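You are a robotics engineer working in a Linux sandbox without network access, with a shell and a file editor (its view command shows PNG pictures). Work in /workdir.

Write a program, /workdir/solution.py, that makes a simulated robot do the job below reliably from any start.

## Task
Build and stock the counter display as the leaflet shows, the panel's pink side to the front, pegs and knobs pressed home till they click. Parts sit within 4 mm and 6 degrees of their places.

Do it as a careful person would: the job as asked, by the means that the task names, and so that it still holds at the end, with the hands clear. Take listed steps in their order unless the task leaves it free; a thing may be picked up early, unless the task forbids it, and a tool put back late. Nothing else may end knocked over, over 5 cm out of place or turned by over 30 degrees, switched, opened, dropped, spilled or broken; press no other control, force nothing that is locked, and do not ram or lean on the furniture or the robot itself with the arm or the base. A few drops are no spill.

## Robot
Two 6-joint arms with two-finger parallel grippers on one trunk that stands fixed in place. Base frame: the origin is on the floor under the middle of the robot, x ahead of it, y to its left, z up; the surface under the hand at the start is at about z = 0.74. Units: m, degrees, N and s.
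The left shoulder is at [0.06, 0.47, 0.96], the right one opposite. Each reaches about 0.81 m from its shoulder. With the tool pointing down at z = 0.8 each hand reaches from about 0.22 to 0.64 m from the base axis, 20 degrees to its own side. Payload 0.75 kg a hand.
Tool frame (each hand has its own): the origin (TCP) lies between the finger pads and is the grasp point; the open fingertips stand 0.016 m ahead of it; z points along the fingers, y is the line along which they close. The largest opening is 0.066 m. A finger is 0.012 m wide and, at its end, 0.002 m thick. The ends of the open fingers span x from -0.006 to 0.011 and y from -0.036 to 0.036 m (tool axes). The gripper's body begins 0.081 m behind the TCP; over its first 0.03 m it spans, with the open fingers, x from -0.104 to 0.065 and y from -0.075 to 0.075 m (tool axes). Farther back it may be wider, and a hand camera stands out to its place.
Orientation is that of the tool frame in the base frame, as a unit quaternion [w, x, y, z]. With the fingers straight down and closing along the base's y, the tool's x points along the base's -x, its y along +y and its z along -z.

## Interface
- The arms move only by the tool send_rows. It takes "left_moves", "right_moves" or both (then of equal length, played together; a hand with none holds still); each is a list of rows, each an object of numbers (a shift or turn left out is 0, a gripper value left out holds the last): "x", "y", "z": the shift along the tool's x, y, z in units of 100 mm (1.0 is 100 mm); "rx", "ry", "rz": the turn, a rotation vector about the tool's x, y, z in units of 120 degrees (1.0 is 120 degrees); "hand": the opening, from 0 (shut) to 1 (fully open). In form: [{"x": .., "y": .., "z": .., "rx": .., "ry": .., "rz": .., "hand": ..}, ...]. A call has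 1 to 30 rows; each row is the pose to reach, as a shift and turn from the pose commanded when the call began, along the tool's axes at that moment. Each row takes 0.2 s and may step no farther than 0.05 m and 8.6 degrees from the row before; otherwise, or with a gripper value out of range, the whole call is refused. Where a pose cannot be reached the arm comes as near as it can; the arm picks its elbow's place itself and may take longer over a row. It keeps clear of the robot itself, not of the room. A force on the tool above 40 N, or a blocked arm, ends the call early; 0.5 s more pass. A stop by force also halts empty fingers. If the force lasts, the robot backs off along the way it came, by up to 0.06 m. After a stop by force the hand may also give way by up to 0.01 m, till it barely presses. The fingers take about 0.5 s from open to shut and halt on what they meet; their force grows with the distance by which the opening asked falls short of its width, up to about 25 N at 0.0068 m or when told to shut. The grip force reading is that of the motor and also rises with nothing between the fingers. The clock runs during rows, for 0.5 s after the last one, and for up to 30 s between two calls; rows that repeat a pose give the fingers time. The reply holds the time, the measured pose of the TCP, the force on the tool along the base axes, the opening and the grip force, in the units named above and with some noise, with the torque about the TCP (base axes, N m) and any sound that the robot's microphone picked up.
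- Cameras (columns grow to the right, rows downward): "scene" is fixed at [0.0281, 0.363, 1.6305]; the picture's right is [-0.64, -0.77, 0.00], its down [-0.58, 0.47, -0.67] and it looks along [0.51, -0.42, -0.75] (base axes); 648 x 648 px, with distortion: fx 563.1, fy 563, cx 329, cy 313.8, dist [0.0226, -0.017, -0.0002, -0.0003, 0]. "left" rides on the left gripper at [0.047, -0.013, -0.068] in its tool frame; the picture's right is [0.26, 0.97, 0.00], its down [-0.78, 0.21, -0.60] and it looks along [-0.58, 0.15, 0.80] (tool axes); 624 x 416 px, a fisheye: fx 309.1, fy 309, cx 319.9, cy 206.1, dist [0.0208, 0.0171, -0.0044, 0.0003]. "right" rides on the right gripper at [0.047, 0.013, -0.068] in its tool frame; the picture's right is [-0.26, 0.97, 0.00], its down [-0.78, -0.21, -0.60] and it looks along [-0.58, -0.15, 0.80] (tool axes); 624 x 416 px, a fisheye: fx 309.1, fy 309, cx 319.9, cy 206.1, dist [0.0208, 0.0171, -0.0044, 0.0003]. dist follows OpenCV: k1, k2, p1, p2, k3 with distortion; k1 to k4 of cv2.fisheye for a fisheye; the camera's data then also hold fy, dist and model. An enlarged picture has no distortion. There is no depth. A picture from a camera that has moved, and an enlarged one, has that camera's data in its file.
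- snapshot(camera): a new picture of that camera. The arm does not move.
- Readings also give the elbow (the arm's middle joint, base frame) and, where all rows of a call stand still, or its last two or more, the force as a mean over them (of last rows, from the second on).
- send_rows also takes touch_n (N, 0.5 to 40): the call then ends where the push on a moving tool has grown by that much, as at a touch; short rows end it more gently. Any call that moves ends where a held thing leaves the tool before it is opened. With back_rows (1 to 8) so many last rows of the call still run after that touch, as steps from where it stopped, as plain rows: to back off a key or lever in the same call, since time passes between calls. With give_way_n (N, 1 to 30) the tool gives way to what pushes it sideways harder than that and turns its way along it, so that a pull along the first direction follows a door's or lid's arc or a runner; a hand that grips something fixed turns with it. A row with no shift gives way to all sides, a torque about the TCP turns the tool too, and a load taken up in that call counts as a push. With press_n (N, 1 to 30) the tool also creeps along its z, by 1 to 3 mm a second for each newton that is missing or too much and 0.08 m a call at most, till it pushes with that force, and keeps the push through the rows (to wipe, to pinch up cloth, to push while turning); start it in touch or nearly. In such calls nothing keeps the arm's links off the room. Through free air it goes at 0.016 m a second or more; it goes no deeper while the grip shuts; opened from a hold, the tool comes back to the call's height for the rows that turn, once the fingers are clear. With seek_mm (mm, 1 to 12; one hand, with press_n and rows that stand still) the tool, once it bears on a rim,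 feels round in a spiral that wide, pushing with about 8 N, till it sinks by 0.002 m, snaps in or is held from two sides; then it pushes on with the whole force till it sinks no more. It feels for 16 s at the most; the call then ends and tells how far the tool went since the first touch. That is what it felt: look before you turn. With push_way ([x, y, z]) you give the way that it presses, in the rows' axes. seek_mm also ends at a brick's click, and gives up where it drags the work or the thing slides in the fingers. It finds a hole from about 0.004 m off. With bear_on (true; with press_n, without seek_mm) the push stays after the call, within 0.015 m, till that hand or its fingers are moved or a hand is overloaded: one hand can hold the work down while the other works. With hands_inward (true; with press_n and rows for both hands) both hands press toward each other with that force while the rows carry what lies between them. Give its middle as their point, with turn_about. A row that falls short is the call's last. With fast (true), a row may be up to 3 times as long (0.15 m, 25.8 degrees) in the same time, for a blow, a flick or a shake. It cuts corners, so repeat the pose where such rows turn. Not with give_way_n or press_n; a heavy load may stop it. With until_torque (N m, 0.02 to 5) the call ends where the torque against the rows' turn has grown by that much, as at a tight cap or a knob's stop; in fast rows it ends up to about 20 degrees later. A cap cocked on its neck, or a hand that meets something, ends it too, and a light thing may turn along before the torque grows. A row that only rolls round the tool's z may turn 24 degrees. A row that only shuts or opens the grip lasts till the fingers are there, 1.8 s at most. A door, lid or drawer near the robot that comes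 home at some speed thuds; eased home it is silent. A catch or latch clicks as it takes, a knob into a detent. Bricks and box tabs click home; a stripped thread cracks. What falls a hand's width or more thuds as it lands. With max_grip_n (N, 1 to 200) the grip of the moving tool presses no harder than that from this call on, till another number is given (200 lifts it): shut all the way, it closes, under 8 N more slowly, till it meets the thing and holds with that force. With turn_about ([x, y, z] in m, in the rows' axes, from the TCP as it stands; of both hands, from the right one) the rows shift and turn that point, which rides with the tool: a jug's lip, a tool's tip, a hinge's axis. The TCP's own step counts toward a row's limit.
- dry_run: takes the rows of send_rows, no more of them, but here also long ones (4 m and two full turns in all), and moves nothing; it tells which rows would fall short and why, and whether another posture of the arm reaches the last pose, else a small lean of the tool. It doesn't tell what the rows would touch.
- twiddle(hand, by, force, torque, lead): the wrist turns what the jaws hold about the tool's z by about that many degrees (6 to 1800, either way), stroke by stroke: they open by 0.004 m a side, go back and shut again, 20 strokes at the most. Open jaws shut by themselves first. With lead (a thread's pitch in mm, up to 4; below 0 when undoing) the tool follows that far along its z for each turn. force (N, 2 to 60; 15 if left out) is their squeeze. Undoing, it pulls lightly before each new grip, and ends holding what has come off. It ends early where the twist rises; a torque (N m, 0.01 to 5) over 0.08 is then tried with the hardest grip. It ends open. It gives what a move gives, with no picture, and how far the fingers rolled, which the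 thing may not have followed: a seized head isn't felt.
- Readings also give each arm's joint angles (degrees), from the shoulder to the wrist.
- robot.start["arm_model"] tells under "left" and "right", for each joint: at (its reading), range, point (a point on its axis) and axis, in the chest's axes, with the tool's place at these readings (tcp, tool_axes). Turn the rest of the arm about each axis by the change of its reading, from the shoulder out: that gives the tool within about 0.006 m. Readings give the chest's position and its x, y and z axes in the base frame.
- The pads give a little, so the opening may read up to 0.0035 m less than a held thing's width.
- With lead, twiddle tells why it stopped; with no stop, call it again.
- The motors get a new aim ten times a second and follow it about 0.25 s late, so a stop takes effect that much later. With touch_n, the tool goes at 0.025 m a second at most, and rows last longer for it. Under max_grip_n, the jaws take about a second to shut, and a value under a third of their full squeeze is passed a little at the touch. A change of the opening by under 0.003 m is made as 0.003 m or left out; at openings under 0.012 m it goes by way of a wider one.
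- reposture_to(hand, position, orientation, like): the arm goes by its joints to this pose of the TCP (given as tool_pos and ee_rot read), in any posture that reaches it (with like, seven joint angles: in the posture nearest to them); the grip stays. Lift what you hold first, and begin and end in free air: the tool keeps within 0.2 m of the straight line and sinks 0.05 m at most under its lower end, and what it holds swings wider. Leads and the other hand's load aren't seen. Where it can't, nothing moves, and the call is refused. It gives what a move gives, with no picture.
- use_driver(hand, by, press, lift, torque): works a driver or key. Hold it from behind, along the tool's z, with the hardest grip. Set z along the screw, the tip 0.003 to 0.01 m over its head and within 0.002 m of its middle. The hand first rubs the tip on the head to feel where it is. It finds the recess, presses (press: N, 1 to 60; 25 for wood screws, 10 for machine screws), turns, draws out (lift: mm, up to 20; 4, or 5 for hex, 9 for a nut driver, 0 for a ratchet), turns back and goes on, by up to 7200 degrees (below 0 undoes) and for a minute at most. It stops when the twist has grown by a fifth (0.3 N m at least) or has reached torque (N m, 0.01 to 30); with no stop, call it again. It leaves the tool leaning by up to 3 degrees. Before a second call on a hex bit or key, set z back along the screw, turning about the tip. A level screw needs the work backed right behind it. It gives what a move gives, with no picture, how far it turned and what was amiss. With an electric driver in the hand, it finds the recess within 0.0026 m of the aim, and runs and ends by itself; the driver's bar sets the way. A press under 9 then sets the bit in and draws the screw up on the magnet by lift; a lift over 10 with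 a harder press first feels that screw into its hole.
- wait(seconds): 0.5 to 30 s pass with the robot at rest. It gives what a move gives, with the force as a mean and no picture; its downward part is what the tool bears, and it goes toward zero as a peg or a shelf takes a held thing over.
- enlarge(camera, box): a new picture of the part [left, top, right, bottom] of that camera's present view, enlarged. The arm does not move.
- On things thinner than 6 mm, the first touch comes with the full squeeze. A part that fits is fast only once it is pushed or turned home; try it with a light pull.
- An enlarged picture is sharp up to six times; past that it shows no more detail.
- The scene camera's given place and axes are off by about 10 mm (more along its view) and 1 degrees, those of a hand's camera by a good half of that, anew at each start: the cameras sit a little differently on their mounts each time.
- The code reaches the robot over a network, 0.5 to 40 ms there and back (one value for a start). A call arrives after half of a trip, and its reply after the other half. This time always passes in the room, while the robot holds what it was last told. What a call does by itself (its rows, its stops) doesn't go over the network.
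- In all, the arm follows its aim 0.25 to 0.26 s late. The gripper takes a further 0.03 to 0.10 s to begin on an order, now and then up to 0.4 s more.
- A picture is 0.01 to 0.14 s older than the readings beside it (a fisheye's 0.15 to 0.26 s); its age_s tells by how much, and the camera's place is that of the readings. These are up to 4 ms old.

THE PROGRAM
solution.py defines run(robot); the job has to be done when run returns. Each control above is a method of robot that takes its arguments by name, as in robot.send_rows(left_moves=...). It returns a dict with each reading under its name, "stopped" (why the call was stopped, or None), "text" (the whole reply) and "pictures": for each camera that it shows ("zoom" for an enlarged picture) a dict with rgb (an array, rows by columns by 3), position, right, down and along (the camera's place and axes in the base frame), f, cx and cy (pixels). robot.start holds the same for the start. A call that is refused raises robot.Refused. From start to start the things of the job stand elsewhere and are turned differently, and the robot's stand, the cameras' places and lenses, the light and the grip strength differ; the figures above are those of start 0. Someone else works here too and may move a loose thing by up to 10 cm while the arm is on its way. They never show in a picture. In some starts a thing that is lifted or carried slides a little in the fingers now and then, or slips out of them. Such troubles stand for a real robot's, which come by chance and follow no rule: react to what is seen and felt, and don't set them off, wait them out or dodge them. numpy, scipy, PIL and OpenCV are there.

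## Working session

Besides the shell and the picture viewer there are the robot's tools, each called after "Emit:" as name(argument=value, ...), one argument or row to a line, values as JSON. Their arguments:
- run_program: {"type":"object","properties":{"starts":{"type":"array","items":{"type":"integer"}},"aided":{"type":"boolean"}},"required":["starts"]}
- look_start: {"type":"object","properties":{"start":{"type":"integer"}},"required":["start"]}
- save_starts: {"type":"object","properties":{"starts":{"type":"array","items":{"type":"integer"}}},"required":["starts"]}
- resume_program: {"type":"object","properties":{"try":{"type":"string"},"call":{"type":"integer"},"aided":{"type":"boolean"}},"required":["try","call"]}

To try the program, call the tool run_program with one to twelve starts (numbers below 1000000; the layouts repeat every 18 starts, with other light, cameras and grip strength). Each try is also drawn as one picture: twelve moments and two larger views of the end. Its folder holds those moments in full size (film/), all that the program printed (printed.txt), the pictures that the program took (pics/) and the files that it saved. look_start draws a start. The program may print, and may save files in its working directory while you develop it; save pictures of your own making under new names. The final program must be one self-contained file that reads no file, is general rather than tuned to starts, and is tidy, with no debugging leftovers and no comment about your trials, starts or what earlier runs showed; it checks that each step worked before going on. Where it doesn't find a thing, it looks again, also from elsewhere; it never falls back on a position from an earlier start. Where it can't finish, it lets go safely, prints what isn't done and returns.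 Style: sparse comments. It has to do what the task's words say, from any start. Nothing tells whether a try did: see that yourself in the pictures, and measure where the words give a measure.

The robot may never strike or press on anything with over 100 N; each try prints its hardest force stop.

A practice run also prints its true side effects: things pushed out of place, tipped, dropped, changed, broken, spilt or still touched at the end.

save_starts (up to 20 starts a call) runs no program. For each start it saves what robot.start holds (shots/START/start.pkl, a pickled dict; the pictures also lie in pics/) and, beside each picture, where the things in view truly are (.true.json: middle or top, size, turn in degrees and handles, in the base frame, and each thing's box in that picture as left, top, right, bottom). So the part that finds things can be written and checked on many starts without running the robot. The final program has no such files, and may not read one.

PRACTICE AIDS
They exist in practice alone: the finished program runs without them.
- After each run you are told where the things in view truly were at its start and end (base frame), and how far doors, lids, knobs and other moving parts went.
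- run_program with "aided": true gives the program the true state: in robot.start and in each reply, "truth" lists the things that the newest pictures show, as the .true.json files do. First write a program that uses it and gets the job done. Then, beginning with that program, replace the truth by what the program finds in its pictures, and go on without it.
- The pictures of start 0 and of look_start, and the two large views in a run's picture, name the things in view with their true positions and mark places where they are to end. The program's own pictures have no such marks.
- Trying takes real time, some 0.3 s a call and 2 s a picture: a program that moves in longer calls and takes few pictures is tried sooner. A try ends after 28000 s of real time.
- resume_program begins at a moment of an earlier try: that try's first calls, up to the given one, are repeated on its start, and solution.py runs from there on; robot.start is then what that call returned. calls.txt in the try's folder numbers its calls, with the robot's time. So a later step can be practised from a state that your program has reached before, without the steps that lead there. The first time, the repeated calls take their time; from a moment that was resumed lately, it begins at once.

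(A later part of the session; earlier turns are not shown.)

```bash
cd /workdir; cat src/07_looking.py src/09_handling.py
```

```text
# ---------------------------------------------------------------- looking

FLOOR = variances(0.12, 0.08)
CELL = 0.004
MAP_X, MAP_Y = np.arange(0.16, 0.86, CELL), np.arange(-0.62, 0.56, CELL)


class Shot:
    """A view, with its camera and the arms as they stood."""

    def __init__(self, view, camera, arms):
        self.view, self.camera = view, camera
        self.stance = [(arm.joints, arm.width) for arm in arms]


def shadowed(points, eyes, centres, radii):
    """Whether any of the spheres lies between each point and its eye."""
    eyes = np.broadcast_to(eyes, points.shape)
    way, length = unit(points - eyes), norm(points - eyes)[:, None]
    reach = way @ centres.T - (way * eyes).sum(1)[:, None]
    along = np.clip(reach, 0, length)
    return (cdist(eyes, centres, "sqeuclidean") - 2 * along * reach + along ** 2 < radii ** 2).any(1)


class Watcher(Mover):
    """Takes pictures and lets the belief learn from them."""

    def __init__(self, robot):
        super().__init__(robot)
        pictures = robot.start["pictures"]
        self.scene = Body(self.belief, "scene")
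        self.scene.put(camera_pose(pictures["scene"]), variances(np.array([8, 8, 16]), 0.8))
        self.lenses = {name: View(picture) for name, picture in pictures.items()}
        self.gains = {name: 1.0 for name in pictures}

    def owner(self, camera):
        return next((arm for arm in self.arms if arm.camera is camera), None)

    def picture(self, camera, target=None, radius=None):
        """A new picture, enlarged round a point of the room if one is given."""
        lens, zoom = self.lenses[camera.name], None
        if target is not None:
            seen = apply(inv(camera.pose), target)
            half = max(lens.width / 12, lens.focal[0] * radius / norm(seen))
            if half < 0.42 * lens.height:
                middle = np.clip(lens.project(seen), half, [lens.width - half, lens.height - half])
                zoom = [int(v) for v in (*(middle - half), *(middle + half))]
        reply = self.robot.enlarge(camera=camera.name, box=zoom) if zoom else self.robot.snapshot(camera=camera.name)
        picture = next(iter(reply["pictures"].values()))
        arm = self.owner(camera)
        if arm:
            arm.joints = arm.refine(arm.joints, camera_pose(picture) @ inv(arm.mount))
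        return picture

    def shoot(self, camera, target=None, radius=None):
        return Shot(View(self.picture(camera, target, radius), self.gains[camera.name]), camera, self.arms)

    def balance(self, camera, pictures):
        """Sets a camera's colour gains so that the table has its usual colour."""
        colours = []
        for picture in pictures:
            view = View(picture)
            pixels = view.project(apply(inv(camera_pose(picture)), grid(MAP_X[20:130:2], MAP_Y[40:250:2], [TABLE])))
            column, row = pixels[view.shows(pixels)].astype(int).T
            seen = view.rgb[row, column]
            colours.append(seen[(seen[:, 1] > 1.04 * seen[:, 0]) & (seen[:, 1] > 0.27) & (seen[:, 1] < 0.93)])
        colours = np.concatenate(colours)
        if len(colours) > 50:
            tint = TABLE_COLOUR / np.median(colours / colours[:, 1:2], 0)
            self.gains[camera.name] = tint * 0.55 / np.median(colours[:, 1])

    def recall(self, stance):
        for arm, (joints, width) in zip(self.arms, stance):
            before, arm.joints, arm.width = arm.joints, joints, width
            arm.wander(before)

    def blinds(self, camera):
        """The robot's spheres that can stand before a camera."""
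        spheres = []
        for arm in self.arms:
            centres, radii = arm.beads(arm.joints)
            part = slice(13, 13 + 2 * len(FINGER)) if arm.camera is camera else slice(None)
            spheres.append(np.column_stack([centres, radii + 0.0008])[part])
        return np.vstack(spheres)

    def covered(self, points, eyes, spheres, skip=()):
        hidden = shadowed(points, eyes, spheres[:, :3], spheres[:, 3]) | PLATFORM.blocks(points, eyes)
        hidden |= points[:, 2] < TABLE - 0.002
        for shape, place in self.obstacles(skip):
            back = inv(place)
            for solid in shape.solids:
                hidden |= solid.blocks(apply(back, points), apply(back, eyes))
        return hidden

    def study(self, shot, body, least=0.5):
        """Fits a body to a shot; learns from it if the picture bears out enough of the body's edges.
        Returns that share and the number of those edge points, or None if the body is out of sight."""
        camera = shot.camera.pose
        rows, spheres = body.slope_from(shot.camera), self.blinds(shot.camera)
        distance = max(0.05, body.shape.distance(apply(inv(body.pose), camera[None, :3, 3]))[0])
        view = shot.view.reduced(body.shape.roughness * shot.view.focal[0] / distance)
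        blur = 0.5 * distance / view.focal[0] / MM
        floor = FLOOR + variances(blur, blur * MM / body.shape.radius() / DEG)
        found = match(view, body.shape, inv(camera) @ body.pose, rows @ self.belief.cov @ rows.T + floor,
                      lambda points: self.covered(apply(camera, points), camera[:3, 3], spheres, [body]))
        if found is None:
            return None
        if found[2] >= least:
            self.belief.learn(rows, found[0], found[1], floor)
        return found[2], found[3]

    def calibrate(self, arm, shots):
        """Finds where a hand's camera sits, from its views of the fingers. The first view leads the
        others, so each has its turn till all agree."""
        before = self.belief.save()
        best = (0.0, before)
        for first in range(3 * len(shots)):
            agreed = 0.0
            for shot in np.roll(shots, first):
                arm.tool.shape = fingers_shape(shot.stance[arm is self.right][1])
                rows = arm.tool.slope_from(arm.camera)
                found = match(shot.view, arm.tool.shape, inv(arm.camera.local), rows @ self.belief.cov @ rows.T + FLOOR,
                              lambda points: np.zeros(len(points), bool))
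                if found and found[2] > 0.75:
                    self.belief.learn(rows, found[0], found[1], FLOOR / 4)
                    agreed += found[2] / len(shots)
            best = max(best, (agreed, self.belief.save()), key=lambda choice: choice[0])
            self.belief.restore(before)
            if best[0] > 0.985:
                break
        self.belief.restore(best[1])
        print("  > calibrated", arm.side, first, round(best[0], 3), twist(offset(arm.mount, arm.camera.local)))

    def vantage(self, arm, points, rate, near=0.13, far=0.28, skip=(), ahead=()):
        """Joints from which an arm's camera sees the points; rate scores the directions towards it.
        They keep clear of the other arm, also at the joints that lie ahead of that."""
        points = np.reshape(points, (-1, 3))
        count = 6000
        ways, reach = unit(RNG.normal(size=(count, 3)) + 0.4 * Z), RNG.uniform(near, far, count)
        eyes = points.mean(0) + ways * reach[:, None]
        gaze = frame(arm.camera.local[:3, 3], (-0.36, 0.12 * arm.sign, 0.92), Y)
        q, slack = arm.solve(frame(eyes, -ways, RNG.normal(size=(count, 3))) @ inv(gaze))
        score = rate(ways) - 2.0 * reach - 0.5 * norm((q - arm.joints) * EFFORT)
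        order = np.argsort(-score)
        order = order[(slack[order] > 0.08) & np.isfinite(score[order])]
        other = self.other(arm)
        now, spheres, best = other.joints, np.column_stack(other.beads(other.joints)), (-np.inf, None)
        for some in np.array_split(order, np.arange(250, len(order), 250)) if len(order) else ():
            if score[some[0]] + 1 < best[0]:
                break
            ends = (points + 0.004 * ways[some, None]).reshape(-1, 3)
            unseen = self.covered(ends, np.repeat(eyes[some], len(points), 0), spheres, skip).reshape(-1, len(points))
            room = np.inf
            for other.joints in (*ahead, now):
                room = np.minimum(room, self.clearance(arm, q[some], None, arm.load_beads()))
            rated = np.where(room > MARGIN, score[some] - 3 * unseen.mean(1) + 20 * room, -np.inf)
            best = max(best, (rated.max(), q[some[rated.argmax()]]), key=lambda choice: choice[0])
        if best[1] is None:
            raise Trouble(f"the {arm.side} hand finds no place to look from")
        return best[1]

    # ------------------------------------------------------------ searching

    def chart(self, shots, colour, *heights):
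        """How well the shots agree that each place of the table has a colour at all the given heights."""
        total, count = np.zeros((2, len(heights), len(MAP_X), len(MAP_Y)), np.float32)
        for k, height in enumerate(heights):
            for shot in shots:
                view = shot.view
                pixels = view.project(apply(inv(shot.place), grid(MAP_X, MAP_Y, [height]))).reshape(len(MAP_X), -1, 2)
                weight = view.shows(pixels) * view.sample(shot.clear, pixels)
                total[k] += weight * np.log(0.1 + 0.9 * view.sample(view.like(colour), pixels))
                count[k] += weight
        agreed = (np.exp(total / np.maximum(count, 1e-6)) - 0.1) / 0.9
        return (np.clip(agreed, 0, 1) * np.clip(count - 0.5, 0, 1)).prod(0) ** (1 / len(heights))

    def frame_shots(self, shots):
        """Notes for each shot where its camera was, and where the robot did not hide the room."""
        now = Shot(None, None, self.arms).stance
        for shot in shots:
            self.recall(shot.stance)
            shot.place, shot.clear = shot.camera.pose, np.ones(shot.view.rgb.shape[:2], np.float32)
            spheres = self.blinds(shot.camera)
            centres = apply(inv(shot.place), spheres[:, :3])
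            rims = centres[:, None] + (1.15 * spheres[:, 3] + 0.002)[:, None, None] * \
                np.array([ring_of(unit(centre), 10) for centre in centres])
            for rim in shot.view.project(rims[(rims[..., 2] > 0.002).all(1)]):
                cv2.fillConvexPoly(shot.clear, np.clip(rim, -9999, 9999).astype(np.int32), 0)
        self.recall(now)


def spots(chart, length, width=None, rim=8.0, most=1, row=(0,)):
    """The best places (score, x, y, yaw) on a chart for a rectangle, for several of them side by side
    in a row, or for a disc if it has no width."""
    half = int((length / 2 + max(row) + 2 * rim) * MM / CELL)
    points = grid(*[np.arange(-half, half + 1)] * 2) * CELL / MM
    yaws = np.arange(0, 180, min(15.0, 450 / (length / 2 + max(row)))) * DEG if width else np.zeros(1)
    scores = []
    for yaw in yaws:
        turned = points @ spin(2, yaw)[:2, :2]
        outside = np.min([(abs(turned - [0, side]) - [length / 2, width / 2]).max(1) for side in row], 0) \
            if width else norm(points) - length / 2
        inner, outer = np.clip(0.5 - outside / 4, 0, 1), (outside > rim / 2) & (outside < 1.5 * rim)
        kernel = (inner / inner.sum() - outer / outer.sum()).reshape(2 * half + 1, -1).astype(np.float32)
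        scores.append(cv2.filter2D(chart, -1, kernel, borderType=cv2.BORDER_CONSTANT))
    best, turned = np.max(scores, 0), yaws[np.argmax(scores, 0)]
    found = []
    for _ in range(most):
        i, j = np.unravel_index(best.argmax(), best.shape)
        found.append((best[i, j], MAP_X[i], MAP_Y[j], turned[i, j]))
        cv2.circle(best, (int(j), int(i)), int(max(20, 0.6 * (width or length)) * MM / CELL), -1, -1)
    return found

# ---------------------------------------------------------------- handling

TIP = np.array([0.0037, 0, 0.016])  # the middle between the fingertips, in the tool frame
STAND_OFF = 0.045


def pinches(points, closings, ways):
    """Tool poses with the fingertips at the points, closing along the given lines and pointing the given ways."""
    poses = frame(points, ways, closings)
    return np.concatenate([poses, poses @ turn(np.pi * Z)]) @ pose(-TIP)


def leaning(azimuths, tilts):
    return heading(azimuths) * np.sin(tilts)[:, None] - Z * np.cos(tilts)[:, None]


def backed(poses, distance):
    return poses @ pose(-distance * Z)


class Handler(Finder):
    """Takes parts up and sets them down."""

    def comfort(self, arm, stations):
        """Rates sets of tool poses by the arm's postures; -inf where it can't go through them."""
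        q, slack = arm.solve(stations)
        smooth = abs(np.diff(q, axis=1)).max((1, 2), initial=0) < 1.2
        lowest = (stations[..., 2, :3] @ arm.palm[:, :3].T - arm.palm[:, 3]).min(-1) + stations[..., 2, 3]
        stretched = np.maximum(75 * DEG - q[..., 2].min(1), 0)
        score = 2 * np.minimum(slack.min(1), 0.3) - 2 * stretched ** 2 - 10 * np.maximum(stretched - 42 * DEG, 0)
        return np.where((slack.min(1) > 0.02) & smooth & (lowest.min(1) > TABLE), score, -np.inf)

    def fitness(self, arm, stations, width, skip, bonus, most=150, alone=True):
        """Rates sets of tool poses by their comfort and room; -inf where any pose of a set is no good."""
        score = bonus + self.comfort(arm, stations)
        rated = np.full(len(score), -np.inf)
        order = np.argsort(-score)[:np.isfinite(score).sum()]
        for some in np.array_split(order, np.arange(most, len(order), most))[:8]:
            if len(some):
                q = arm.solve(stations[some])[0].reshape(-1, 6)
                room = self.clearance(arm, q, width, None, skip, alone).reshape(len(some), -1).min(1)
                rated[some] = np.where(room > 0.0015, score[some] - 0.004 / np.clip(room, 1e-4, 0.02), -np.inf)
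            if np.isfinite(rated).sum() > most / 3:
                break
        return rated

    def pick_stations(self, body, grasps, lift):
        tools = body.pose @ grasps
        return np.stack([backed(tools, STAND_OFF), backed(tools, STAND_OFF / 2), tools, shifted(tools, lift)], -3)

    def place_stations(self, tools, hover):
        return np.stack([shifted(tools, hover), tools, backed(tools, STAND_OFF / 2), backed(tools, STAND_OFF)], -3)

    def choose(self, body, grasps, bonus, opening, lift, targets=None, hover=None, held=None, least=-np.inf):
        """The arm and grasp (with its number) that suit both where a part is and one of the poses it may be given."""
        best, held = (least, None, None, None), grasps if held is None else held
        picks = self.pick_stations(body, grasps, lift)
        for arm in (arm for arm in self.arms if not arm.load):
            score, hand = bonus, arm.hand_beads(opening)[::3]
            for poses, beads, room in ((held, arm.palm, 0.005), (backed(grasps, STAND_OFF), hand, 0.012)):
                gaps = body.shape.distance(apply(poses, beads[:, :3])) - beads[:, 3]
                score = np.where(gaps.min(1) > room, score, -np.inf)
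            if targets is not None:
                fair = np.flatnonzero(np.isfinite(score + self.comfort(arm, picks)))
                stations = self.place_stations(targets[:, None] @ held[fair], hover)
                swing = abs(arm.solve(stations[:, :, 0])[0] - arm.solve(picks[fair, -1])[0])[..., 3:].sum(-1)
                rated = self.fitness(arm, stations.reshape(-1, *stations.shape[2:]), opening, [body],
                                     (score[fair] - 0.06 * swing).ravel(), 400)
                score[fair] = rated.reshape(swing.shape).max(0)
            score = self.fitness(arm, picks, opening, [body], score)
            best = max(best, (score.max(), arm, grasps[score.argmax()], score.argmax()), key=lambda choice: choice[0])
        if best[1] is None:
            raise NoHold(f"no way to hold the {body.name}")
        print("GRASP", body.name, best[1].side, fmt(apply(best[2], TIP) / MM), "z", fmt(best[2][:3, 2], 2), "x", fmt(best[2][:3, 0], 2), round(best[0], 2))
        return best[1:]

    def make_way(self, arm, goal):
        """Parks the other arm if it stands near where this one is going."""
        other = self.other(arm)
        mine = arm.beads(np.linspace(arm.joints, arm.solve(goal)[0], 4)[1:])[0].reshape(-1, 3)
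        if cdist(mine, other.beads(other.joints)[0]).min() < 0.14:
            self.park(other)

    def sight(self, camera, body, point=(0, 0, 0), radius=None):
        """Looks at a point of a body. Returns the share of the body's edges that the picture bears out."""
        found = self.study(self.shoot(camera, None if radius is None else apply(body.pose, point), radius), body, 0.42)
        return found[0] if found else 0.0

    def approach(self, arm, body, grasp, opening, doubt, radius=None, tolerance=1 * MM):
        """Brings the open fingers round a part, having looked at it from close by."""
        arm.opening, shares = opening, []

        def look():
            shares.append(self.sight(arm.camera, body, apply(grasp, TIP), radius))
            if shares[-1] < 0.15 or len(shares) > 1 and max(shares) < 0.48:
                raise Lost(body)

        edge_on = body in self.cards and body.pose[2, 2] > 0.9
        self.make_way(arm, body.pose @ grasp)
        self.travel(arm, body.pose @ shifted(backed(grasp, STAND_OFF), -0.04 * Y * edge_on), hand=opening)
        body.loosen(doubt)
        look()
        if edge_on:
            self.line(arm, backed(body.pose @ grasp, STAND_OFF))
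        self.line(arm, backed(body.pose @ grasp, 0.022))
        self.settle(arm, backed(body.pose @ grasp, 0.022), TIP, 1.5 * tolerance, 1.5 * DEG, 3, arm.tool.pose[:3, 2])
        look()
        self.line(arm, body.pose @ grasp, 0.008)
        self.settle(arm, body.pose @ grasp, TIP, tolerance, 1.0 * DEG, 5)
        print("  > at", body.name, twist(offset(body.pose @ grasp @ pose(TIP), arm.tool.pose @ pose(TIP))), fmt(arm.joints / DEG, 0))

    def clasp(self, arm, body, grasp, thickness, more=0.003, play=2.0, gropes=()):
        """Shuts the fingers on a part, which then rides with the tool. Where they catch on something beside
        the part, they try again with each of the shifts in `gropes`."""
        for shift in (*gropes, None):
            self.send(arm, [arm.rest(arm.joints) + arm.give(arm.joints, -Z)], 0)
            if shift is None or arm.width < thickness + more:
                break
            print("  > grope", arm.width, shift)
            self.grip(arm, arm.opening)
            self.settle(arm, body.pose @ shifted(grasp, shift), TIP, 0.6 * MM, 1.0 * DEG, 5)
        if not thickness - 0.0042 < arm.width < thickness + more or arm.width < 0.0004:
            self.release(arm)
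            raise Trouble(f"the fingers missed the {body.name}")
        body.attach(arm.tool)
        body.local = shifted(body.local, -apply(body.local @ grasp, TIP)[1] * Y)
        body.loosen(variances(np.array([0.5, 0.3, 0.5]) * play, play), arm.tool.pose @ pose(TIP))
        arm.load, arm.held_width = body, min(arm.width, thickness)

    def release(self, arm, doubt=variances(1.0, 1.0), opening=None):
        """Opens the fingers and draws them straight back."""
        body, arm.load = arm.load, None
        if body:
            body.attach(None)
            body.loosen(doubt)
        self.grip(arm, opening or arm.opening)
        self.line(arm, backed(arm.tool.pose, STAND_OFF))

    def best_target(self, arm, targets, hover, bonus=0.0):
        """Of the poses that the load may be given, the one that suits the arm best."""
        stations = self.place_stations(targets @ inv(arm.load.local), hover)
        score = self.fitness(arm, stations, min(arm.opening, arm.width + 0.016), [arm.load], bonus)
        if np.isinf(score.max()):
            raise Trouble(f"no way to set the {arm.load.name} down")
        return targets[score.argmax()]

    def lift(self, arm, way):
        """Draws the load straight out of its place. Rocks it where it sticks, and leaves it if that is no help."""
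        start, name, along = arm.tool.pose, arm.load.name, unit(way)
        rocks, stuck, gone = np.vstack([0 * Z, 0.0015 * ring_of(along, 4), 0.003 * ring_of(along, 4)]), 0, 0.0
        while stuck < len(rocks):
            if gone < (0.03 if stuck else 0.012):
                self.ease(arm, shifted(start, (gone + 0.007) * along + rocks[stuck]), 0.003, (4 if stuck else 1) * along, 0)
            else:
                self.line(arm, shifted(start, way), 0.008)
            self.check_hold(arm)
            before, gone = gone, (arm.tool.pose - start)[:3, 3] @ along
            print("  > lift", stuck, fmt((arm.tool.pose - start)[:3, 3] / MM))
            if gone > norm(way) - 0.012:
                return
            stuck += gone < before + 0.0015
        self.relax(arm)
        self.release(arm)
        raise Trouble(f"the {name} did not come up")

    def set_down(self, arm, target):
        """Lowers the load to a pose on the table till it bears on it, and lets go."""
        goal = target @ inv(arm.load.local)
        self.make_way(arm, goal)
        self.travel(arm, shifted(goal, 0.04 * Z))
        self.line(arm, shifted(goal, 0.011 * Z))
        self.check_hold(arm)
        for _ in range(7):
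            height = arm.tool.position[2]
            self.ease(arm, shifted(goal, (height - 0.003 - goal[2, 3]) * Z), force=-1.5 * Z, learn=0)
            if arm.tool.position[2] > height - 0.001 and height < goal[2, 3] + 0.009:
                break
        arm.load.shape = BALL if arm.load in self.knobs else arm.load.shape
        self.release(arm, variances(2, 1 if arm.load in self.tubs else 5))
```

```bash
cd /workdir; sed -n 1,100p src/12_build.py; cat l
```

```text
# ---------------------------------------------------------------- building the display

SLOT_DEPTH, SLOT_SWING = 0.014, 0.8 * DEG / MM
TRIES = 8


def post_grasps():
    """Grasps from either side of a post, and a bonus for low ones across the plain faces."""
    height, tilt = grid(np.arange(-150, -9, 20), np.arange(-70, 71, 10) * DEG).T
    grasps, bonus = [], []
    for closing, along, lead, toll in ((Y, X, 3, 0), (X, Y, 7, 0.3)):
        ways = np.outer(np.sin(tilt), along) - np.outer(np.cos(tilt), Z)
        points = 3.85 * X + np.outer(height, Z) + np.outer(lead * np.sign(tilt), along)
        grasps.append(pinches(points * MM, closing, ways))
        bonus.append(np.tile(-4 * MM * height - toll, 2))
    return np.concatenate(grasps), np.concatenate(bonus)


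def sheet_grasps(places, depth, most):
    """Pinches on a sheet's top edge. Where the sheet is too far away, the fingers lean across it and it swings
    in line with them as it leaves its rack. Gives the grasps before and after that, and their bonus."""
    u, tilt, swing = grid(places, np.arange(-44, 45, 4) * DEG, np.arange(0, most + 1, 1.5) * DEG).T
    ways = np.outer(np.sin(tilt), X) - np.outer(np.cos(tilt), Z)
    tips = (np.outer(u, X) - depth * Z) * MM
    held = pinches(tips, Y, ways)
    wedge = 5 * np.cos(swing) + (depth / np.cos(tilt) + 5 * abs(np.tan(tilt))) * np.sin(swing)
    closings = np.outer(np.cos(swing), Y) - np.sin(swing)[:, None] * ways
    taken = pinches(tips + (wedge[:, None] / 2 * closings - 2.5 * Y) * MM, closings,
                    np.cos(swing)[:, None] * ways + np.outer(np.sin(swing), Y))
    return taken, held, np.tile(-15 * swing - tilt ** 2 - 0.02 * abs(u), 2)


def peg_grasps(lean):
    """Fingers across the middle of the rod, where they fit between the rails of its rack."""
    tilt, roll = grid(np.arange(-10, 31, 5) * DEG, np.arange(-16, 17, 8) * DEG).T
    ways = np.outer(np.sin(tilt), Z) - np.outer(np.cos(tilt), Y)
    grasps = pinches((np.outer(3.0 * np.tan(tilt), Z) - (0, 3.0, 23.4)) * MM, X, ways)
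    return pose(rotation=spin(2, np.tile(roll, 2))) @ grasps, np.tile(-3 * (tilt - lean) ** 2 - 4 * roll ** 2, 2)


def brace_poses(u):
    """Shut fingertips against the panel's back near a hole, and a bonus for those nearest to it."""
    aside, lean, back, roll = grid((-48, -36, -24, -14, 0, 14, 24), np.arange(30, 81, 10) * DEG,
                                   np.arange(12, 50, 6) * DEG, np.arange(0, 360, 22.5) * DEG).T
    ways = np.cos(back)[:, None] * (np.outer(np.sin(lean), X) - np.outer(np.cos(lean), Z)) - np.outer(np.sin(back), Y)
    tips = np.outer(u + aside, X) + 2.5 * Y - np.outer(HOLE_DROP + 13 * (aside == 0), Z)
    poses = frame(tips * MM, ways, Y) @ pose(rotation=spin(2, roll)) @ pose(-TIP)
    fingers = np.vstack([FINGER, FINGER * [1, -1, 1, 1]])
    pierced = panel_shape().box((u - 5, u + 5), (0, 5.5), (-HOLE_DROP - 5, 5 - HOLE_DROP))
    sunk = fingers[:, 3] - pierced.distance(apply(poses, fingers[:, :3]))
    at_tip = sunk[:, fingers[:, 2] > 0.01].max(1)
    fair = sunk.max(1) < at_tip + 0.0003
    return shifted(poses, np.outer(at_tip, Y))[fair], -0.012 * abs(aside[fair])


def card_grasps():
    """Pinches on a card's faces, beside its hole."""
    side, tilt = grid((-1, 1), np.arange(-10, 56, 5) * DEG).T
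    ways = -np.outer(side * np.sin(tilt), X) - np.outer(np.cos(tilt), Z)
    return pinches((np.outer(side, 16 * X) + 3 * Z) * MM, Y, ways), np.tile(-tilt ** 2, 2)


def round_hold(part):
    """The grasps by which a tub or a knob can be put in its place, the opening for them, and its thickness."""
    return (round_grasps(-18, 0, 50), *TUB[:2]) if part.kind == "tub" else (round_grasps(-1.5, 4, 100), *KNOB[:2])


def from_height(height, toward=np.zeros(3)):
    """Rates the directions to a camera by their rise, and by how they agree with another one."""
    return lambda ways: ways @ toward - 6 * (ways[:, 2] - height) ** 2


class Builder(Fitter):
    """The steps of the leaflet."""

    def take_stock(self):
        self.survey()
        self.tell_ends(self.pegs, (0, 0, -23), Y, PEG_DOUBT)
        self.tell_ends(self.posts, (TENON_X, 0, 0), Z, POST_DOUBT)
        for parts in (self.posts, self.pegs, self.knobs):
            parts.sort(key=lambda part: -part.position[1])
        for part in self.things:
            part.origin = part.pose

    def fit_of(self, part):
        """Where and how a part goes into the display."""
        if part in self.posts:
            side = (-1, 1)[self.posts.index(part)]
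            seat = pose((side * (SOCKET_U + TENON_X), SOCKET_V, POST_HEIGHT), spin(2, np.pi * (side > 0)))
            return Fit(part, [self.base], seat, -Z, TENON_LENGTH, 3.5, (TENON_X, 0, -POST_HEIGHT - TENON_LENGTH))
        if part in self.pegs:
            seat = frame((HOLES[self.pegs.index(part)], -2.5, -HOLE_DROP), Y, Z)
            return Fit(part, [self.panel], seat, Y, STUB, -2.5, (0, 0, STUB),
                       rolls=range(-60, 61, 15), sway=0.004, capture=0.0012)
        if part in self.cards:
            hosts = [self.panel, self.pegs[self.cards.index(part)]]
            return Hook(part, hosts, pose(-CARD_OUT * Y), Y, PEG_LENGTH - CARD_OUT, 9, (0, 0, 0), sway=0.002)
        if part in self.knobs:
            return Fit(part, [self.posts[self.knobs.index(part)]], pose(KNOB_FLAT * Z), -Z, DOWEL, 1.5,
#!/bin/bash
cd /workdir; ./lg $1 | grep -v "^  File\|^    [a-z~^]\|^  *[~^]\|see \|^#.*[0-9]$" | cut -c1-${2:-200}
```

```bash
cd /workdir; ./l 070_start57 170 | sed -n '/STEP leftpost/,$p' | head -70
```

```text
STEP leftpost t=520.4 04:49:26
GRASP post left [3.9 7.0 -130.0] z [0.00 0.77 -0.64] x [0.00 -0.64 -0.77] 0.48
  > at post [0.2 0.2 -0.0][-0.1 0.0 0.0] [4 51 65 48 82 -121]
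  > lift 0 [0.3 0.0 1.5]
  > lift 1 [0.1 0.2 2.0]
  > lift 2 [-0.8 0.0 2.4]
  > lift 3 [-0.1 -0.2 3.9]
  > lift 3 [0.3 -0.2 4.5]
  > lift 4 [0.3 -0.2 5.2]
  > lift 5 [-0.2 0.5 5.7]
  > lift 6 [-1.3 -0.0 6.2]
  > lift 7 [0.0 -0.3 9.2]
  > lift 7 [0.3 -0.4 9.8]
  > lift 8 [0.9 -0.4 10.0]
the post did not come up
GRASP post left [3.9 7.0 -110.0] z [0.00 0.77 -0.64] x [0.00 0.64 0.77] 0.38
  > at post [-0.4 0.4 2.1][-0.2 0.0 0.2] [3 51 63 49 85 63]
  > lift 0 [-1.0 0.9 0.9]
  > lift 1 [-1.2 1.6 1.2]
  > lift 2 [-1.6 1.4 1.6]
  > lift 3 [-1.5 1.1 2.4]
  > lift 4 [-0.8 1.6 6.0]
  > lift 4 [-0.6 1.7 6.5]
  > lift 5 [-1.4 2.3 7.0]
  > lift 6 [-1.9 1.8 7.4]
  > lift 7 [-1.3 1.2 8.4]
  > lift 8 [-0.0 1.5 8.5]
the post did not come up
GRASP post left [3.9 7.0 -110.0] z [0.00 0.77 -0.64] x [0.00 0.64 0.77] 0.35
  > at post [-0.1 0.1 0.4][-0.1 0.0 0.1] [3 50 62 49 86 63]
  > lift 0 [-0.8 1.1 0.6]
  > lift 1 [-0.8 2.4 1.6]
  > lift 2 [-2.1 1.8 2.4]
  > lift 3 [-1.0 1.4 5.7]
  > lift 3 [-1.1 1.4 6.4]
  > lift 4 [-0.9 2.3 7.7]
  > lift 5 [-1.6 3.0 7.8]
  > lift 6 [-2.5 2.4 8.3]
  > lift 7 [-1.0 0.6 8.8]
  > lift 8 [0.9 2.4 9.2]
the post did not come up
GRASP post left [3.9 7.0 -110.0] z [0.00 0.77 -0.64] x [0.00 0.64 0.77] 0.31
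  > at post [-0.4 0.1 0.7][0.1 -0.0 0.1] [3 49 61 48 87 64]
  > lift 0 [-0.9 1.3 0.7]
  > lift 1 [-0.9 2.0 2.2]
  > lift 1 [-1.3 2.3 4.5]
  > lift 1 [-0.9 2.5 5.0]
  > lift 2 [-1.4 1.6 5.8]
  > lift 3 [-1.2 1.7 7.7]
  > lift 3 [-0.8 1.8 8.3]
  > lift 4 [-0.7 2.5 9.8]
  > lift 5 [-0.9 3.2 10.4]
  > lift 6 [-2.3 2.3 10.9]
  > lift 7 [-0.7 1.1 11.3]
  > lift 8 [1.4 1.9 11.6]
the post did not come up
GRASP post left [3.9 7.0 -110.0] z [0.00 0.77 -0.64] x [0.00 0.64 0.77] 0.24
  > at post [-0.4 0.0 0.7][-0.1 -0.0 0.3] [3 48 62 49 87 65]
  > lift 0 [-1.5 1.1 0.9]
  > lift 1 [-1.2 1.8 1.7]
  > lift 2 [-2.9 1.8 2.1]
  > lift 3 [-1.6 1.8 4.2]
  > lift 3 [-1.3 1.7 5.1]
  > lift 4 [-0.4 2.2 5.3]
  > lift 5 [-2.3 2.6 5.7]
  > lift 6 [-3.8 2.2 6.2]
  > lift 7 [-1.3 0.8 6.8]
  > lift 8 [0.7 1.7 7.1]
the post did not come up
Traceback (most recent call last):
```

```bash
cd /workdir; ./lg 070_start57 | sed -n '/STEP leftpost/,$p' | head -48 | cut -c1-170; for d in runs/06[78]* runs/070*; do awk -v d=$d '/^STEP/{s=$2} /^GRASP post/{if(n)print d,st,g,n,m; g=$3" "$4" "$5" "$6" "$8" "$9" "$10; st=s; n=0;m=0} /^GRASP/&&!/post/{if(n)print d,st,g,n,m;n=0;g=""} /> lift/&&g!=""{n++;m=$3} ' $d/log.txt; done | sed 's/runs\///' | awk '$NF>0'
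```

```text
STEP leftpost t=520.4 04:49:26
GRASP post left [3.9 7.0 -130.0] z [0.00 0.77 -0.64] x [0.00 -0.64 -0.77] 0.48
#237 reposture_to {'hand': 'left'} [0.3985, -0.0779, 0.8797] F[-0.4, 0.1, -2.4] w0.0385 g0.0
#238 {'left': 27} [0.6224, 0.3247, 0.9936] F[-19.6, -0.6, -2.3] w0.0385 g0.1
#239 {'left': 16} [0.5663, 0.3179, 0.8669] F[-12.8, 0.2, -2.3] w0.0385 g0.2
   see 0240_043_l post 0.98 542 [1.1 -2.9 0.0][0.4 -0.1 -0.6]
#241 {'left': 6} [0.5602, 0.3023, 0.8505] F[-1.2, 0.8, 3.4] w0.0385 g0.1
   see 0242_044_l post 0.90 253 [0.8 0.9 0.0][0.2 -0.2 -0.1]
#243 {'left': 7} [0.5542, 0.2864, 0.8363] F[1.7, 1.2, 4.3] w0.0385 g0.0
  > at post [0.2 0.2 -0.0][-0.1 0.0 0.0] [4 51 65 48 82 -121]
#244 {'left': 1} [0.5552, 0.2862, 0.8362] F[-1.8, -1.2, -1.2] w0.0252 g26.2
#245 {'left': 4} [0.5555, 0.2862, 0.8377] F[-5.0, -1.9, -16.2] w0.0248 g25.8
  > lift 0 [0.3 0.0 1.5]
#246 {'left': 4} [0.5553, 0.2864, 0.8382] F[27.4, -6.3, -17.7] w0.0248 g26.1
  > lift 1 [0.1 0.2 2.0]
#247 {'left': 4} [0.5544, 0.2862, 0.8386] F[24.8, -4.9, -17.7] w0.0248 g25.5
  > lift 2 [-0.8 0.0 2.4]
#248 {'left': 4} [0.5551, 0.286, 0.8402] F[-5.8, -1.4, -17.8] w0.0248 g26.1
  > lift 3 [-0.1 -0.2 3.9]
#249 {'left': 4} [0.5555, 0.286, 0.8408] F[11.5, -3.9, -17.9] w0.0248 g26.4
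  > lift 3 [0.3 -0.2 4.5]
#250 {'left': 4} [0.5555, 0.286, 0.8414] F[-9.1, -2.3, -18.8] w0.0248 g25.6
  > lift 4 [0.3 -0.2 5.2]
#251 {'left': 5} [0.555, 0.2867, 0.8419] F[27.9, -6.0, -18.2] w0.0248 g25.9
  > lift 5 [-0.2 0.5 5.7]
#252 {'left': 5} [0.5539, 0.2862, 0.8424] F[20.9, -2.9, -18.1] w0.0248 g26.1
  > lift 6 [-1.3 -0.0 6.2]
#253 {'left': 5} [0.5553, 0.2858, 0.8455] F[-8.0, -0.2, -16.7] w0.0248 g26.0
  > lift 7 [0.0 -0.3 9.2]
#254 {'left': 5} [0.5556, 0.2857, 0.8461] F[-2.7, 1.0, -16.6] w0.0248 g26.3
  > lift 7 [0.3 -0.4 9.8]
#255 {'left': 5} [0.5562, 0.2857, 0.8463] F[-18.3, 0.1, -5.4] w0.0248 g26.3
  > lift 8 [0.9 -0.4 10.0]
#256 {'left': 2} [0.5564, 0.2857, 0.8464] F[2.5, -1.5, -1.7] w0.0245 g25.8
#257 {'left': 1} [0.5566, 0.2858, 0.8463] F[8.49, -0.27, -1.73] w0.0374 g0.0
#258 {'left': 8} [0.5683, 0.3176, 0.8744] F[-14.9, -0.2, 1.1] w0.0374 g0.0
the post did not come up
GRASP post left [3.9 7.0 -110.0] z [0.00 0.77 -0.64] x [0.00 0.64 0.77] 0.38
#259 reposture_to {'hand': 'left'} [0.5682, 0.3176, 0.8746] F[0.3, 1.0, -1.9] w0.0374 g0.1
#260 {'left': 26} [0.5418, 0.3504, 0.9599] F[1.4, -0.5, -6.2] w0.0374 g0.1
#261 {'left': 12} [0.5703, 0.3224, 0.8923] F[-3.3, 1.2, -1.5] w0.0374 g0.0
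   see 0262_045_l post 0.66 92 [0.8 -7.0 -0.1][2.4 0.7 0.4]
#263 {'left': 6} [0.5648, 0.3079, 0.8717] F[6.0, 0.6, 3.9] w0.0374 g0.0
#264 {'left': 2} [0.563, 0.3078, 0.873] F[3.6, -0.3, -4.8] w0.0374 g0.1
#265 {'left': 2} [0.5649, 0.3085, 0.8746] F[-18.1, -0.1, 2.7] w0.0374 g0.1
   see 0266_046_l post 0.66 91 [-0.4 1.0 0.1][-0.1 0.1 0.3]
#267 {'left': 7} [0.5593, 0.2913, 0.8585] F[5.9, 0.8, 3.1] w0.0374 g0.1
#268 {'left': 2} [0.5591, 0.2905, 0.8601] F[-0.4, 0.0, -6.2] w0.0374 g0.0
070_start53 rightpost left [0.9 0.0 -110.0] [-0.87 0.00 -0.50] 10 8
070_start57 leftpost left [3.9 7.0 -130.0] [0.00 0.77 -0.64] 11 8
070_start57 leftpost left [3.9 7.0 -110.0] [0.00 0.77 -0.64] 10 8
070_start57 leftpost left [3.9 7.0 -110.0] [0.00 0.77 -0.64] 10 8
070_start57 leftpost left [3.9 7.0 -110.0] [0.00 0.77 -0.64] 12 8
```

```bash
cd /workdir; ./l 070_start53 170 | sed -n '/STEP rightpost/,$p' | grep -v "> lift" | head -60; grep -n "def post_shape" -A14 src/02_parts.py; grep -n "def rack_shape" -A8 src/02_parts.py; grep -n "post rack" src/*.py
```

```text
STEP rightpost t=342.6 04:46:32
GRASP post left [0.9 0.0 -110.0] z [-0.87 0.00 -0.50] x [-0.50 0.00 0.87] 0.83
#152 {'left': 22} [0.3115, 0.3384, 0.8221] F[-10.9, 5.5, 1.0] w0.0377 g0.0 
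#153 {'left': 25} [0.4638, 0.2664, 0.8717] F[-9.0, 10.2, 2.1] w0.0377 g0.1 
#154 {'left': 14} [0.5044, 0.1999, 0.8758] F[-3.0, 2.2, -0.5] w0.0377 g0.1 
#156 {'left': 6} [0.5291, 0.207, 0.8646] F[-5.7, 4.6, 4.8] w0.0377 g0.0 
#157 {'left': 2} [0.528, 0.2082, 0.8633] F[9.0, -9.3, -6.6] w0.0377 g0.0 
#159 {'left': 7} [0.5457, 0.2118, 0.8521] F[-10.7, 9.6, 5.4] w0.0377 g0.1 
  > at post [-0.6 -0.5 0.2][0.1 0.1 0.1] [43 36 101 -93 45 -50]
#160 {'left': 1} [0.5458, 0.2116, 0.8523] F[3.2, -3.8, 0.9] w0.0214 g32.9 
#161 {'left': 4} [0.5445, 0.2111, 0.8528] F[6.4, -5.1, -12.7] w0.0214 g32.7 
#162 {'left': 5} [0.544, 0.2114, 0.8534] F[11.7, -12.9, -17.4] w0.0214 g32.9 
#163 {'left': 4} [0.5436, 0.2111, 0.8539] F[14.9, -10.0, -17.9] w0.0214 g33.0 
#164 {'left': 5} [0.5439, 0.2108, 0.8548] F[-0.2, 2.0, -15.8] w0.0214 g33.0 
#165 {'left': 5} [0.5447, 0.2109, 0.8555] F[2.1, -4.4, -16.1] w0.0214 g33.0 
#166 {'left': 5} [0.544, 0.2115, 0.8561] F[16.2, -15.9, -18.3] w0.0214 g33.3 
#167 {'left': 4} [0.5423, 0.2115, 0.8567] F[18.8, -12.4, -18.3] w0.0214 g32.1 
#168 {'left': 5} [0.5427, 0.2105, 0.8582] F[-2.5, 3.7, -13.9] w0.0214 g32.9 
#169 {'left': 5} [0.5436, 0.2106, 0.8594] F[-1.8, 1.8, -14.7] w0.0214 g32.6 
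#170 {'left': 5} [0.5451, 0.211, 0.86] F[-3.3, -0.9, -14.2] w0.0214 g33.5 
#171 {'left': 2} [0.5452, 0.2109, 0.8601] F[-0.2, 0.7, -2.4] w0.0214 g32.3 
#172 {'left': 1} [0.5449, 0.2111, 0.8598] F[-0.18, 0.24, -2.09] w0.0384 g0.0 
#173 {'left': 8} [0.5071, 0.2041, 0.882] F[11.7, -9.4, -7.6] w0.0384 g0.1 
the post did not come up
GRASP post left [0.9 0.0 -110.0] z [-0.87 0.00 -0.50] x [-0.50 0.00 0.87] 0.83
#174 reposture_to {'hand': 'left'} [0.507, 0.2041, 0.882] F[1.8, -0.6, -2.6] w0.0384 g0.0 
#175 {'left': 6} [0.5064, 0.2021, 0.8829] F[3.5, -5.2, -2.5] w0.0384 g0.0 
#177 {'left': 6} [0.5266, 0.2085, 0.872] F[-9.5, 8.7, 3.9] w0.0384 g0.1 
#179 {'left': 7} [0.5462, 0.2109, 0.8615] F[-10.3, 7.2, 4.3] w0.0384 g0.1 
  > at post [-0.1 0.1 -0.4][-0.1 -0.1 0.1] [42 34 103 -97 43 -49]
#180 {'left': 1} [0.5465, 0.2108, 0.8618] F[1.2, -1.1, 0.3] w0.0214 g33.4 
#181 {'left': 4} [0.5467, 0.2108, 0.8677] F[5.3, -3.7, -9.6] w0.0214 g33.3 
#182 {'left': 4} [0.5469, 0.2108, 0.8748] F[7.5, -7.0, -9.9] w0.0214 g33.2 
#183 {'left': 11} [0.5454, 0.2116, 0.9285] F[0.5, 1.5, -9.8] w0.0214 g33.0 
#184 {'left': 27} [0.4458, 0.0471, 0.8882] F[-11.5, 14.1, 0.1] w0.0214 g33.4 
#185 {'left': 23} [0.3925, -0.1198, 0.9301] F[-1.1, 2.2, -2.7] w0.0214 g33.2 
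#186 {'right': 20} [0.3868, -0.2163, 0.8711] F[0.0, -1.5, -0.5] w0.0262 g0.0 
  > regarded post aside [2.3 6.3 -0.0] gaps [40.8] sd [0.73 0.95 0.65] tilt [-0.4 -2.0 -0.0]
#189 {'left': 8} [0.3925, -0.1236, 0.9053] F[1.6, -3.3, 3.7] w0.0214 g33.0 
#190 {'left': 5} [0.3925, -0.1238, 0.8987] F[2.4, -2.1, 3.7] w0.0214 g32.5 
  > seen post aside [1.9 -1.5 0.0] gaps [6.6] sd [0.29 0.31 0.34] tilt [0.1 0.5 0.2]
#193 {'left': 3} [0.392, -0.1238, 0.8959] F[-0.9, 2.2, 3.2] w0.0214 g32.9 
  > eased post aside [0.8 0.5 -0.0] gaps [3.4] sd [0.31 0.33 0.35] tilt [0.2 0.2 0.2]
#194 {'left': 3} [0.3913, -0.1245, 0.8938] F[-12.3, 16.9, 3.8] w0.0214 g32.9 
  > eased post aside [-0.1 0.4 -0.0] gaps [1.3] sd [0.33 0.36 0.37] tilt [0.3 -0.1 0.1]
#195 {'left': 7} [0.3914, -0.1254, 0.8879] F[3.1, -2.7, 4.1] w0.0214 g33.1 
  > pecked post aside [0.4 -1.1 0.0] gaps [-4.6] sd [0.39 0.41 0.41] tilt [0.1 0.3 0.1]
  > seen post aside [0.0 0.7 -0.0] gaps [-4.3] sd [0.36 0.79 0.43] tilt [0.2 -0.4 0.1]
#197 {'left': 10} [0.3919, -0.1255, 0.8669] F[2.2, -1.3, 5.8] w0.0214 g32.8 
  > pushed post aside [1.0 -0.2 0.0] gaps [-25.3] sd [0.49 0.86 0.53] tilt [-0.1 0.1 0.2]
  > seen post aside [0.5 1.1 -0.0] gaps [-25.3] sd [0.40 1.14 0.87] tilt [0.2 -0.4 0.1]
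#199 {'left': 2} [0.3921, -0.1257, 0.8674] F[-1.7, 2.6, -2.0] w0.0214 g33.2 
#200 {'left': 1} [0.3925, -0.1265, 0.8687] F[3.46, -5.43, -1.83] w0.0384 g0.0 
#201 {'left': 8} [0.3936, -0.087, 0.8906] F[12.5, -16.4, -6.6] w0.0384 g0.1 
  > left post 80 [0.0 -0.0 0.0][-0.1 -0.1 -0.1]
CHECKPOINT rightpost 202
STEP leftpost t=452.5 04:48:15
GRASP post left [3.9 7.0 -150.0] z [0.00 0.87 -0.50] x [0.00 -0.50 -0.87] 0.66
#203 reposture_to {'hand': 'left'} [0.3936, -0.087, 0.8909] F[2.7, -3.4, -2.2] w0.0384 g0.1 
#204 {'left': 30} [0.5919, 0.3359, 0.9441] F[3.0, -0.4, 4.4] w0.0384 g0.0 
26:def post_shape():
27-    """x is the way the groove opens; the origin is the foot of the dowel."""
28-    foot = -POST_HEIGHT
29-    shape = Shape("wood", 1.5).box((-8, 8), (-11, 11), (foot, 0))
30-    for s in (-1, 1):
31-        shape.block([(x, s * y, z) for x in (8, 15.9) for y, z in ((11, 0), (4.6, 0), (3, -3.7), (3, foot), (11, foot))])
32-    shape.block([(TENON_X + a * half, b * half, foot - drop) for a, b in grid((-1, 1), (-1, 1))
33-                 for half, drop in ((8, 0), (8, TENON_LENGTH - 3), (6.5, TENON_LENGTH))])
34-    return shape.joined().lathe((2.8, 0), (2.8, 8), (1.55, 10), sharp=(2,), joints=(0,))
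35-
36-
37-def panel_shape():
38-    """x runs along the panel, y to its rear; the origin is the middle of its top edge."""
39-    shape = Shape("pink", 1.5).box((-136.5, 136.5), (-2.5, 2.5), (-PANEL_HEIGHT, 0))
40-    for u in HOLES:
82:def rack_shape(half_length, half_width, height):
83-    """A block that is screwed down by a tab at each end."""
84-    shape = Shape("wood").box((-half_length, half_length), (-half_width, half_width), (0, height), False)
85-    return shape.box((-half_length - 24, half_length + 24), (-11, 11), (0, 6), False)
86-
87-
88-def fingers_shape(width):
89-    """The fingers' outline as the hand's own camera sees it, in the tool frame."""
90-    shape = Shape("finger", 0.8)
src/08_finding.py:121:            self.fix("post rack", rack_shape(56, 21, 30), standing(*ends.mean(0), 0, yaw + np.pi / 2), self.posts[0])
```

```bash
cd /workdir; ./lg 070_start53 | sed -n '/STEP leftpost/,$p' | grep -v "^  File\|^    [a-z~^]\|^  *[~^]" | cut -c1-150 | head -90
```

```text
STEP leftpost t=452.5 04:48:15
GRASP post left [3.9 7.0 -150.0] z [0.00 0.87 -0.50] x [0.00 -0.50 -0.87] 0.66
#203 reposture_to {'hand': 'left'} [0.3936, -0.087, 0.8909] F[2.7, -3.4, -2.2] w0.0384 g0.1 
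#204 {'left': 30} [0.5919, 0.3359, 0.9441] F[3.0, -0.4, 4.4] w0.0384 g0.0 
#205 {'left': 13} [0.5571, 0.3254, 0.8396] F[-2.9, 0.1, -1.6] w0.0384 g0.0 
   see 0206_037_l post 0.96 352 [1.1 -0.3 0.4][0.3 -0.1 0.8]
#207 {'left': 6} [0.5566, 0.3049, 0.829] F[2.7, 0.7, 5.1] w0.0384 g0.1 
   see 0208_038_l post 0.90 490 [-0.3 2.3 2.7][-0.3 -0.0 0.6]
#209 {'left': 7} [0.5571, 0.2846, 0.8204] F[3.0, 0.5, 4.1] w0.0384 g0.0 
  > at post [-0.6 0.1 -0.5][0.0 0.0 0.3] [1 48 82 68 69 -125]
#210 {'left': 1} [0.557, 0.2845, 0.8201] F[2.4, 0.0, 0.0] w0.0231 g33.1 
#211 {'left': 4} [0.557, 0.2843, 0.8274] F[18.3, -0.9, -9.2] w0.0231 g33.0 
  > lift 0 [0.1 -0.2 7.3]
#212 {'left': 4} [0.5575, 0.2842, 0.8351] F[17.5, -0.7, -8.7] w0.0231 g33.3 
  > lift 0 [0.6 -0.3 15.0]
#213 {'left': 11} [0.5565, 0.2846, 0.8882] F[0.7, -0.6, -9.5] w0.0231 g33.7 
  > lift 0 [0.1 0.1 68.3]
#214 {'left': 30} [0.4048, 0.1973, 0.8943] F[1.3, -2.7, 4.1] w0.0231 g33.2 
#215 {'left': 7} [0.3869, 0.1495, 0.8965] F[3.2, -9.9, -4.5] w0.0231 g33.5 
#216 {'right': 22} [0.396, 0.0579, 0.8826] F[0.1, 0.7, -1.6] w0.0262 g0.0 
   see 0217_039_r base 1.00 196 [0.5 -1.6 -0.0][-0.0 0.1 0.1]
   see 0217_039_r post 0.76 319 [-3.4 -4.5 -2.6][0.7 -1.2 -0.7]
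   see 0218_040_l post 0.79 365 [2.7 1.3 -0.0][-0.1 1.1 -0.0]
   see 0217_039_r post 0.77 318 [-4.1 -4.6 -2.8][0.7 -1.3 -0.7]
   see 0218_040_l post 0.79 360 [3.3 1.7 0.5][-0.0 1.2 -0.0]
   see 0217_039_r post 0.76 317 [-4.6 -4.6 7.1][0.7 -1.4 -0.9]
   see 0218_040_l post 0.79 369 [3.9 1.8 0.8][-0.0 1.3 0.1]
   see 0217_039_r post 0.73 319 [1.3 -4.2 7.6][0.4 1.3 1.9]
   see 0218_040_l post 0.93 456 [-3.3 1.8 2.4][0.4 -1.6 0.8]
   see 0217_039_r post 0.67 313 [1.5 -3.9 3.2][0.3 1.1 1.9]
   see 0218_040_l post 0.88 248 [-2.9 1.7 0.7][0.2 -1.3 0.7]
   see 0217_039_r post 0.67 321 [-2.8 -4.6 11.5][0.5 -0.8 2.5]
   see 0218_040_l post 0.90 431 [1.3 2.1 0.0][0.2 0.6 0.4]
   see 0217_039_r post 0.62 313 [4.6 -3.3 1.3][0.0 4.2 1.5]
   see 0218_040_l post 0.63 303 [-5.5 0.9 3.4][0.5 -4.0 -1.3]
  > regarded post aside [1.2 0.8 -0.0] gaps [39.6] sd [0.78 1.01 0.71] tilt [0.6 -0.6 2.6]
#219 {'left': 7} [0.3875, 0.149, 0.8708] F[-0.4, -4.3, 3.9] w0.0231 g32.4 
#220 {'left': 5} [0.3875, 0.1488, 0.8628] F[0.3, -3.7, 4.9] w0.0231 g32.7 
   see 0221_041_r base 0.94 77 [-0.1 -0.2 -0.0][-0.0 0.1 -0.0]
   see 0221_041_r post 0.31 47 [0.3 -1.0 0.1][-0.1 -0.0 -0.1]
   see 0222_042_l base out of sight
   see 0222_042_l post 0.79 154 [-0.0 0.1 -0.1][0.1 0.1 0.4]
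  > seen post aside [0.9 0.2 0.0] gaps [5.1] sd [0.83 0.97 0.73] tilt [-0.0 -0.1 0.3]
#223 {'left': 3} [0.3872, 0.1484, 0.8608] F[1.5, -0.5, 4.1] w0.0231 g33.3 
  > eased post aside [-0.6 0.3 -0.0] gaps [3.2] sd [0.83 0.98 0.73] tilt [-0.0 0.3 0.0]
#224 {'left': 9} [0.3877, 0.1487, 0.8509] F[-1.8, -1.0, 4.8] w0.0231 g32.6 
  > pecked post aside [-0.1 0.4 -0.0] gaps [-6.7] sd [0.85 0.99 0.74] tilt [-0.0 0.1 -0.1]
   see 0225_043_r base 0.94 63 [-0.0 -0.1 0.0][0.0 0.0 0.0]
   see 0225_043_r post 0.46 68 [0.2 -1.8 -0.0][0.2 -0.1 -0.1]
  > seen post aside [-1.2 -0.2 -0.0] gaps [-6.8] sd [0.39 0.80 0.98] tilt [0.2 -0.1 -0.2]
#226 {'left': 9} [0.3956, 0.147, 0.8474] F[-4.8, 12.6, 21.9] w0.0231 g33.1 
  > pushed post aside [9.6 -2.9 0.0] gaps [-10.2] sd [0.49 0.84 1.00] tilt [2.2 -0.8 -0.2]
   see 0227_044_r base 0.90 81 [0.0 0.1 0.0][0.0 0.0 -0.0]
   see 0227_044_r post 0.09 16 [-0.1 -0.4 -0.1][-0.5 -0.0 -0.1]
   see 0228_045_r base 0.98 172 [0.4 0.5 -0.2][-0.0 -0.0 0.0]
   see 0228_045_r post 0.88 472 [0.8 19.2 1.3][-7.7 0.3 -1.6]
   see 0229_046_l post 0.70 352 [4.4 -0.1 0.5][0.1 1.4 -0.2]
   see 0228_045_r post 0.88 461 [1.2 19.3 0.3][-7.7 0.4 -2.3]
   see 0229_046_l post 0.72 363 [3.9 -0.2 -0.5][-0.0 1.1 0.1]
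   see 0228_045_r post 0.84 436 [-1.6 18.2 -2.9][-7.7 0.3 -2.7]
   see 0229_046_l post 0.64 312 [5.8 0.1 -0.3][-0.1 1.2 0.2]
   see 0228_045_r post 0.86 421 [1.5 17.8 2.4][-7.7 1.9 -2.9]
   see 0229_046_l post 0.65 316 [2.7 0.1 0.2][-0.0 -0.3 0.1]
   see 0228_045_r post 0.86 413 [1.2 17.6 8.1][-7.7 0.5 -2.3]
   see 0229_046_l post 0.66 322 [3.3 -0.0 -0.4][-0.1 0.9 -0.1]
   see 0228_045_r post 0.82 339 [1.1 15.4 1.9][-7.6 0.6 -1.6]
   see 0229_046_l post 0.68 323 [3.2 -0.5 0.0][-0.1 1.0 0.4]
   see 0228_045_r post 0.84 322 [0.8 14.9 3.3][-7.6 0.5 -2.1]
   see 0229_046_l post 0.65 305 [3.4 -0.3 0.2][0.1 1.3 0.7]
  > regarded post aside [1.7 -0.5 0.0] gaps [-7.3] sd [0.73 0.87 0.56] tilt [-5.4 0.7 -2.0]
  > seen post aside [1.7 -0.5 0.0] gaps [-7.3] sd [0.73 0.87 0.56] tilt [-5.4 0.7 -2.0]
#230 {'left': 9} [0.3942, 0.147, 0.845] F[0.1, 10.0, 24.6] w0.0231 g32.9 
  > pushed post aside [9.2 -2.8 0.0] gaps [-9.5] sd [0.83 0.95 0.66] tilt [1.8 -1.0 0.1]
   see 0231_047_r base 0.84 76 [-0.2 -0.3 0.0][0.0 0.1 0.0]
   see 0231_047_r post 0.18 24 [-0.3 4.0 0.4][-2.8 0.1 -0.2]
   see 0232_048_r base 0.95 161 [0.2 0.2 -0.1][0.0 -0.0 0.0]
   see 0232_048_r post 0.91 380 [0.7 16.5 1.7][-7.0 -0.0 0.5]
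   see 0233_049_l post 0.82 429 [-0.8 0.6 -0.1][-0.0 -0.1 1.1]
   see 0232_048_r post 0.96 405 [-1.2 16.9 4.8][-7.0 0.4 -0.4]
   see 0233_049_l post 0.86 450 [0.2 0.5 1.8][0.0 -0.5 1.8]
   see 0232_048_r post 0.87 369 [-0.3 15.8 6.3][-7.0 -0.1 1.3]
   see 0233_049_l post 0.80 412 [-0.3 0.9 -0.0][0.1 0.1 0.5]
   see 0232_048_r post 0.84 433 [0.3 16.0 5.6][-6.9 0.5 -2.8]
   see 0233_049_l post 0.72 354 [-0.7 -0.0 0.2][-0.1 -0.8 0.5]
   see 0232_048_r post 0.85 323 [-2.0 14.6 6.8][-6.9 -0.7 0.1]
   see 0233_049_l post 0.79 393 [1.0 0.6 -0.3][0.0 0.6 1.3]
   see 0232_048_r post 0.80 380 [-0.8 14.5 11.8][-6.7 -0.5 -1.3]
   see 0233_049_l post 0.70 344 [0.3 -0.2 0.2][-0.1 0.2 -0.1]
   see 0232_048_r post 0.75 301 [-1.0 12.7 6.0][-6.7 -0.7 -0.5]
   see 0233_049_l post 0.69 315 [0.5 0.2 -0.2][-0.1 0.6 -0.4]
```

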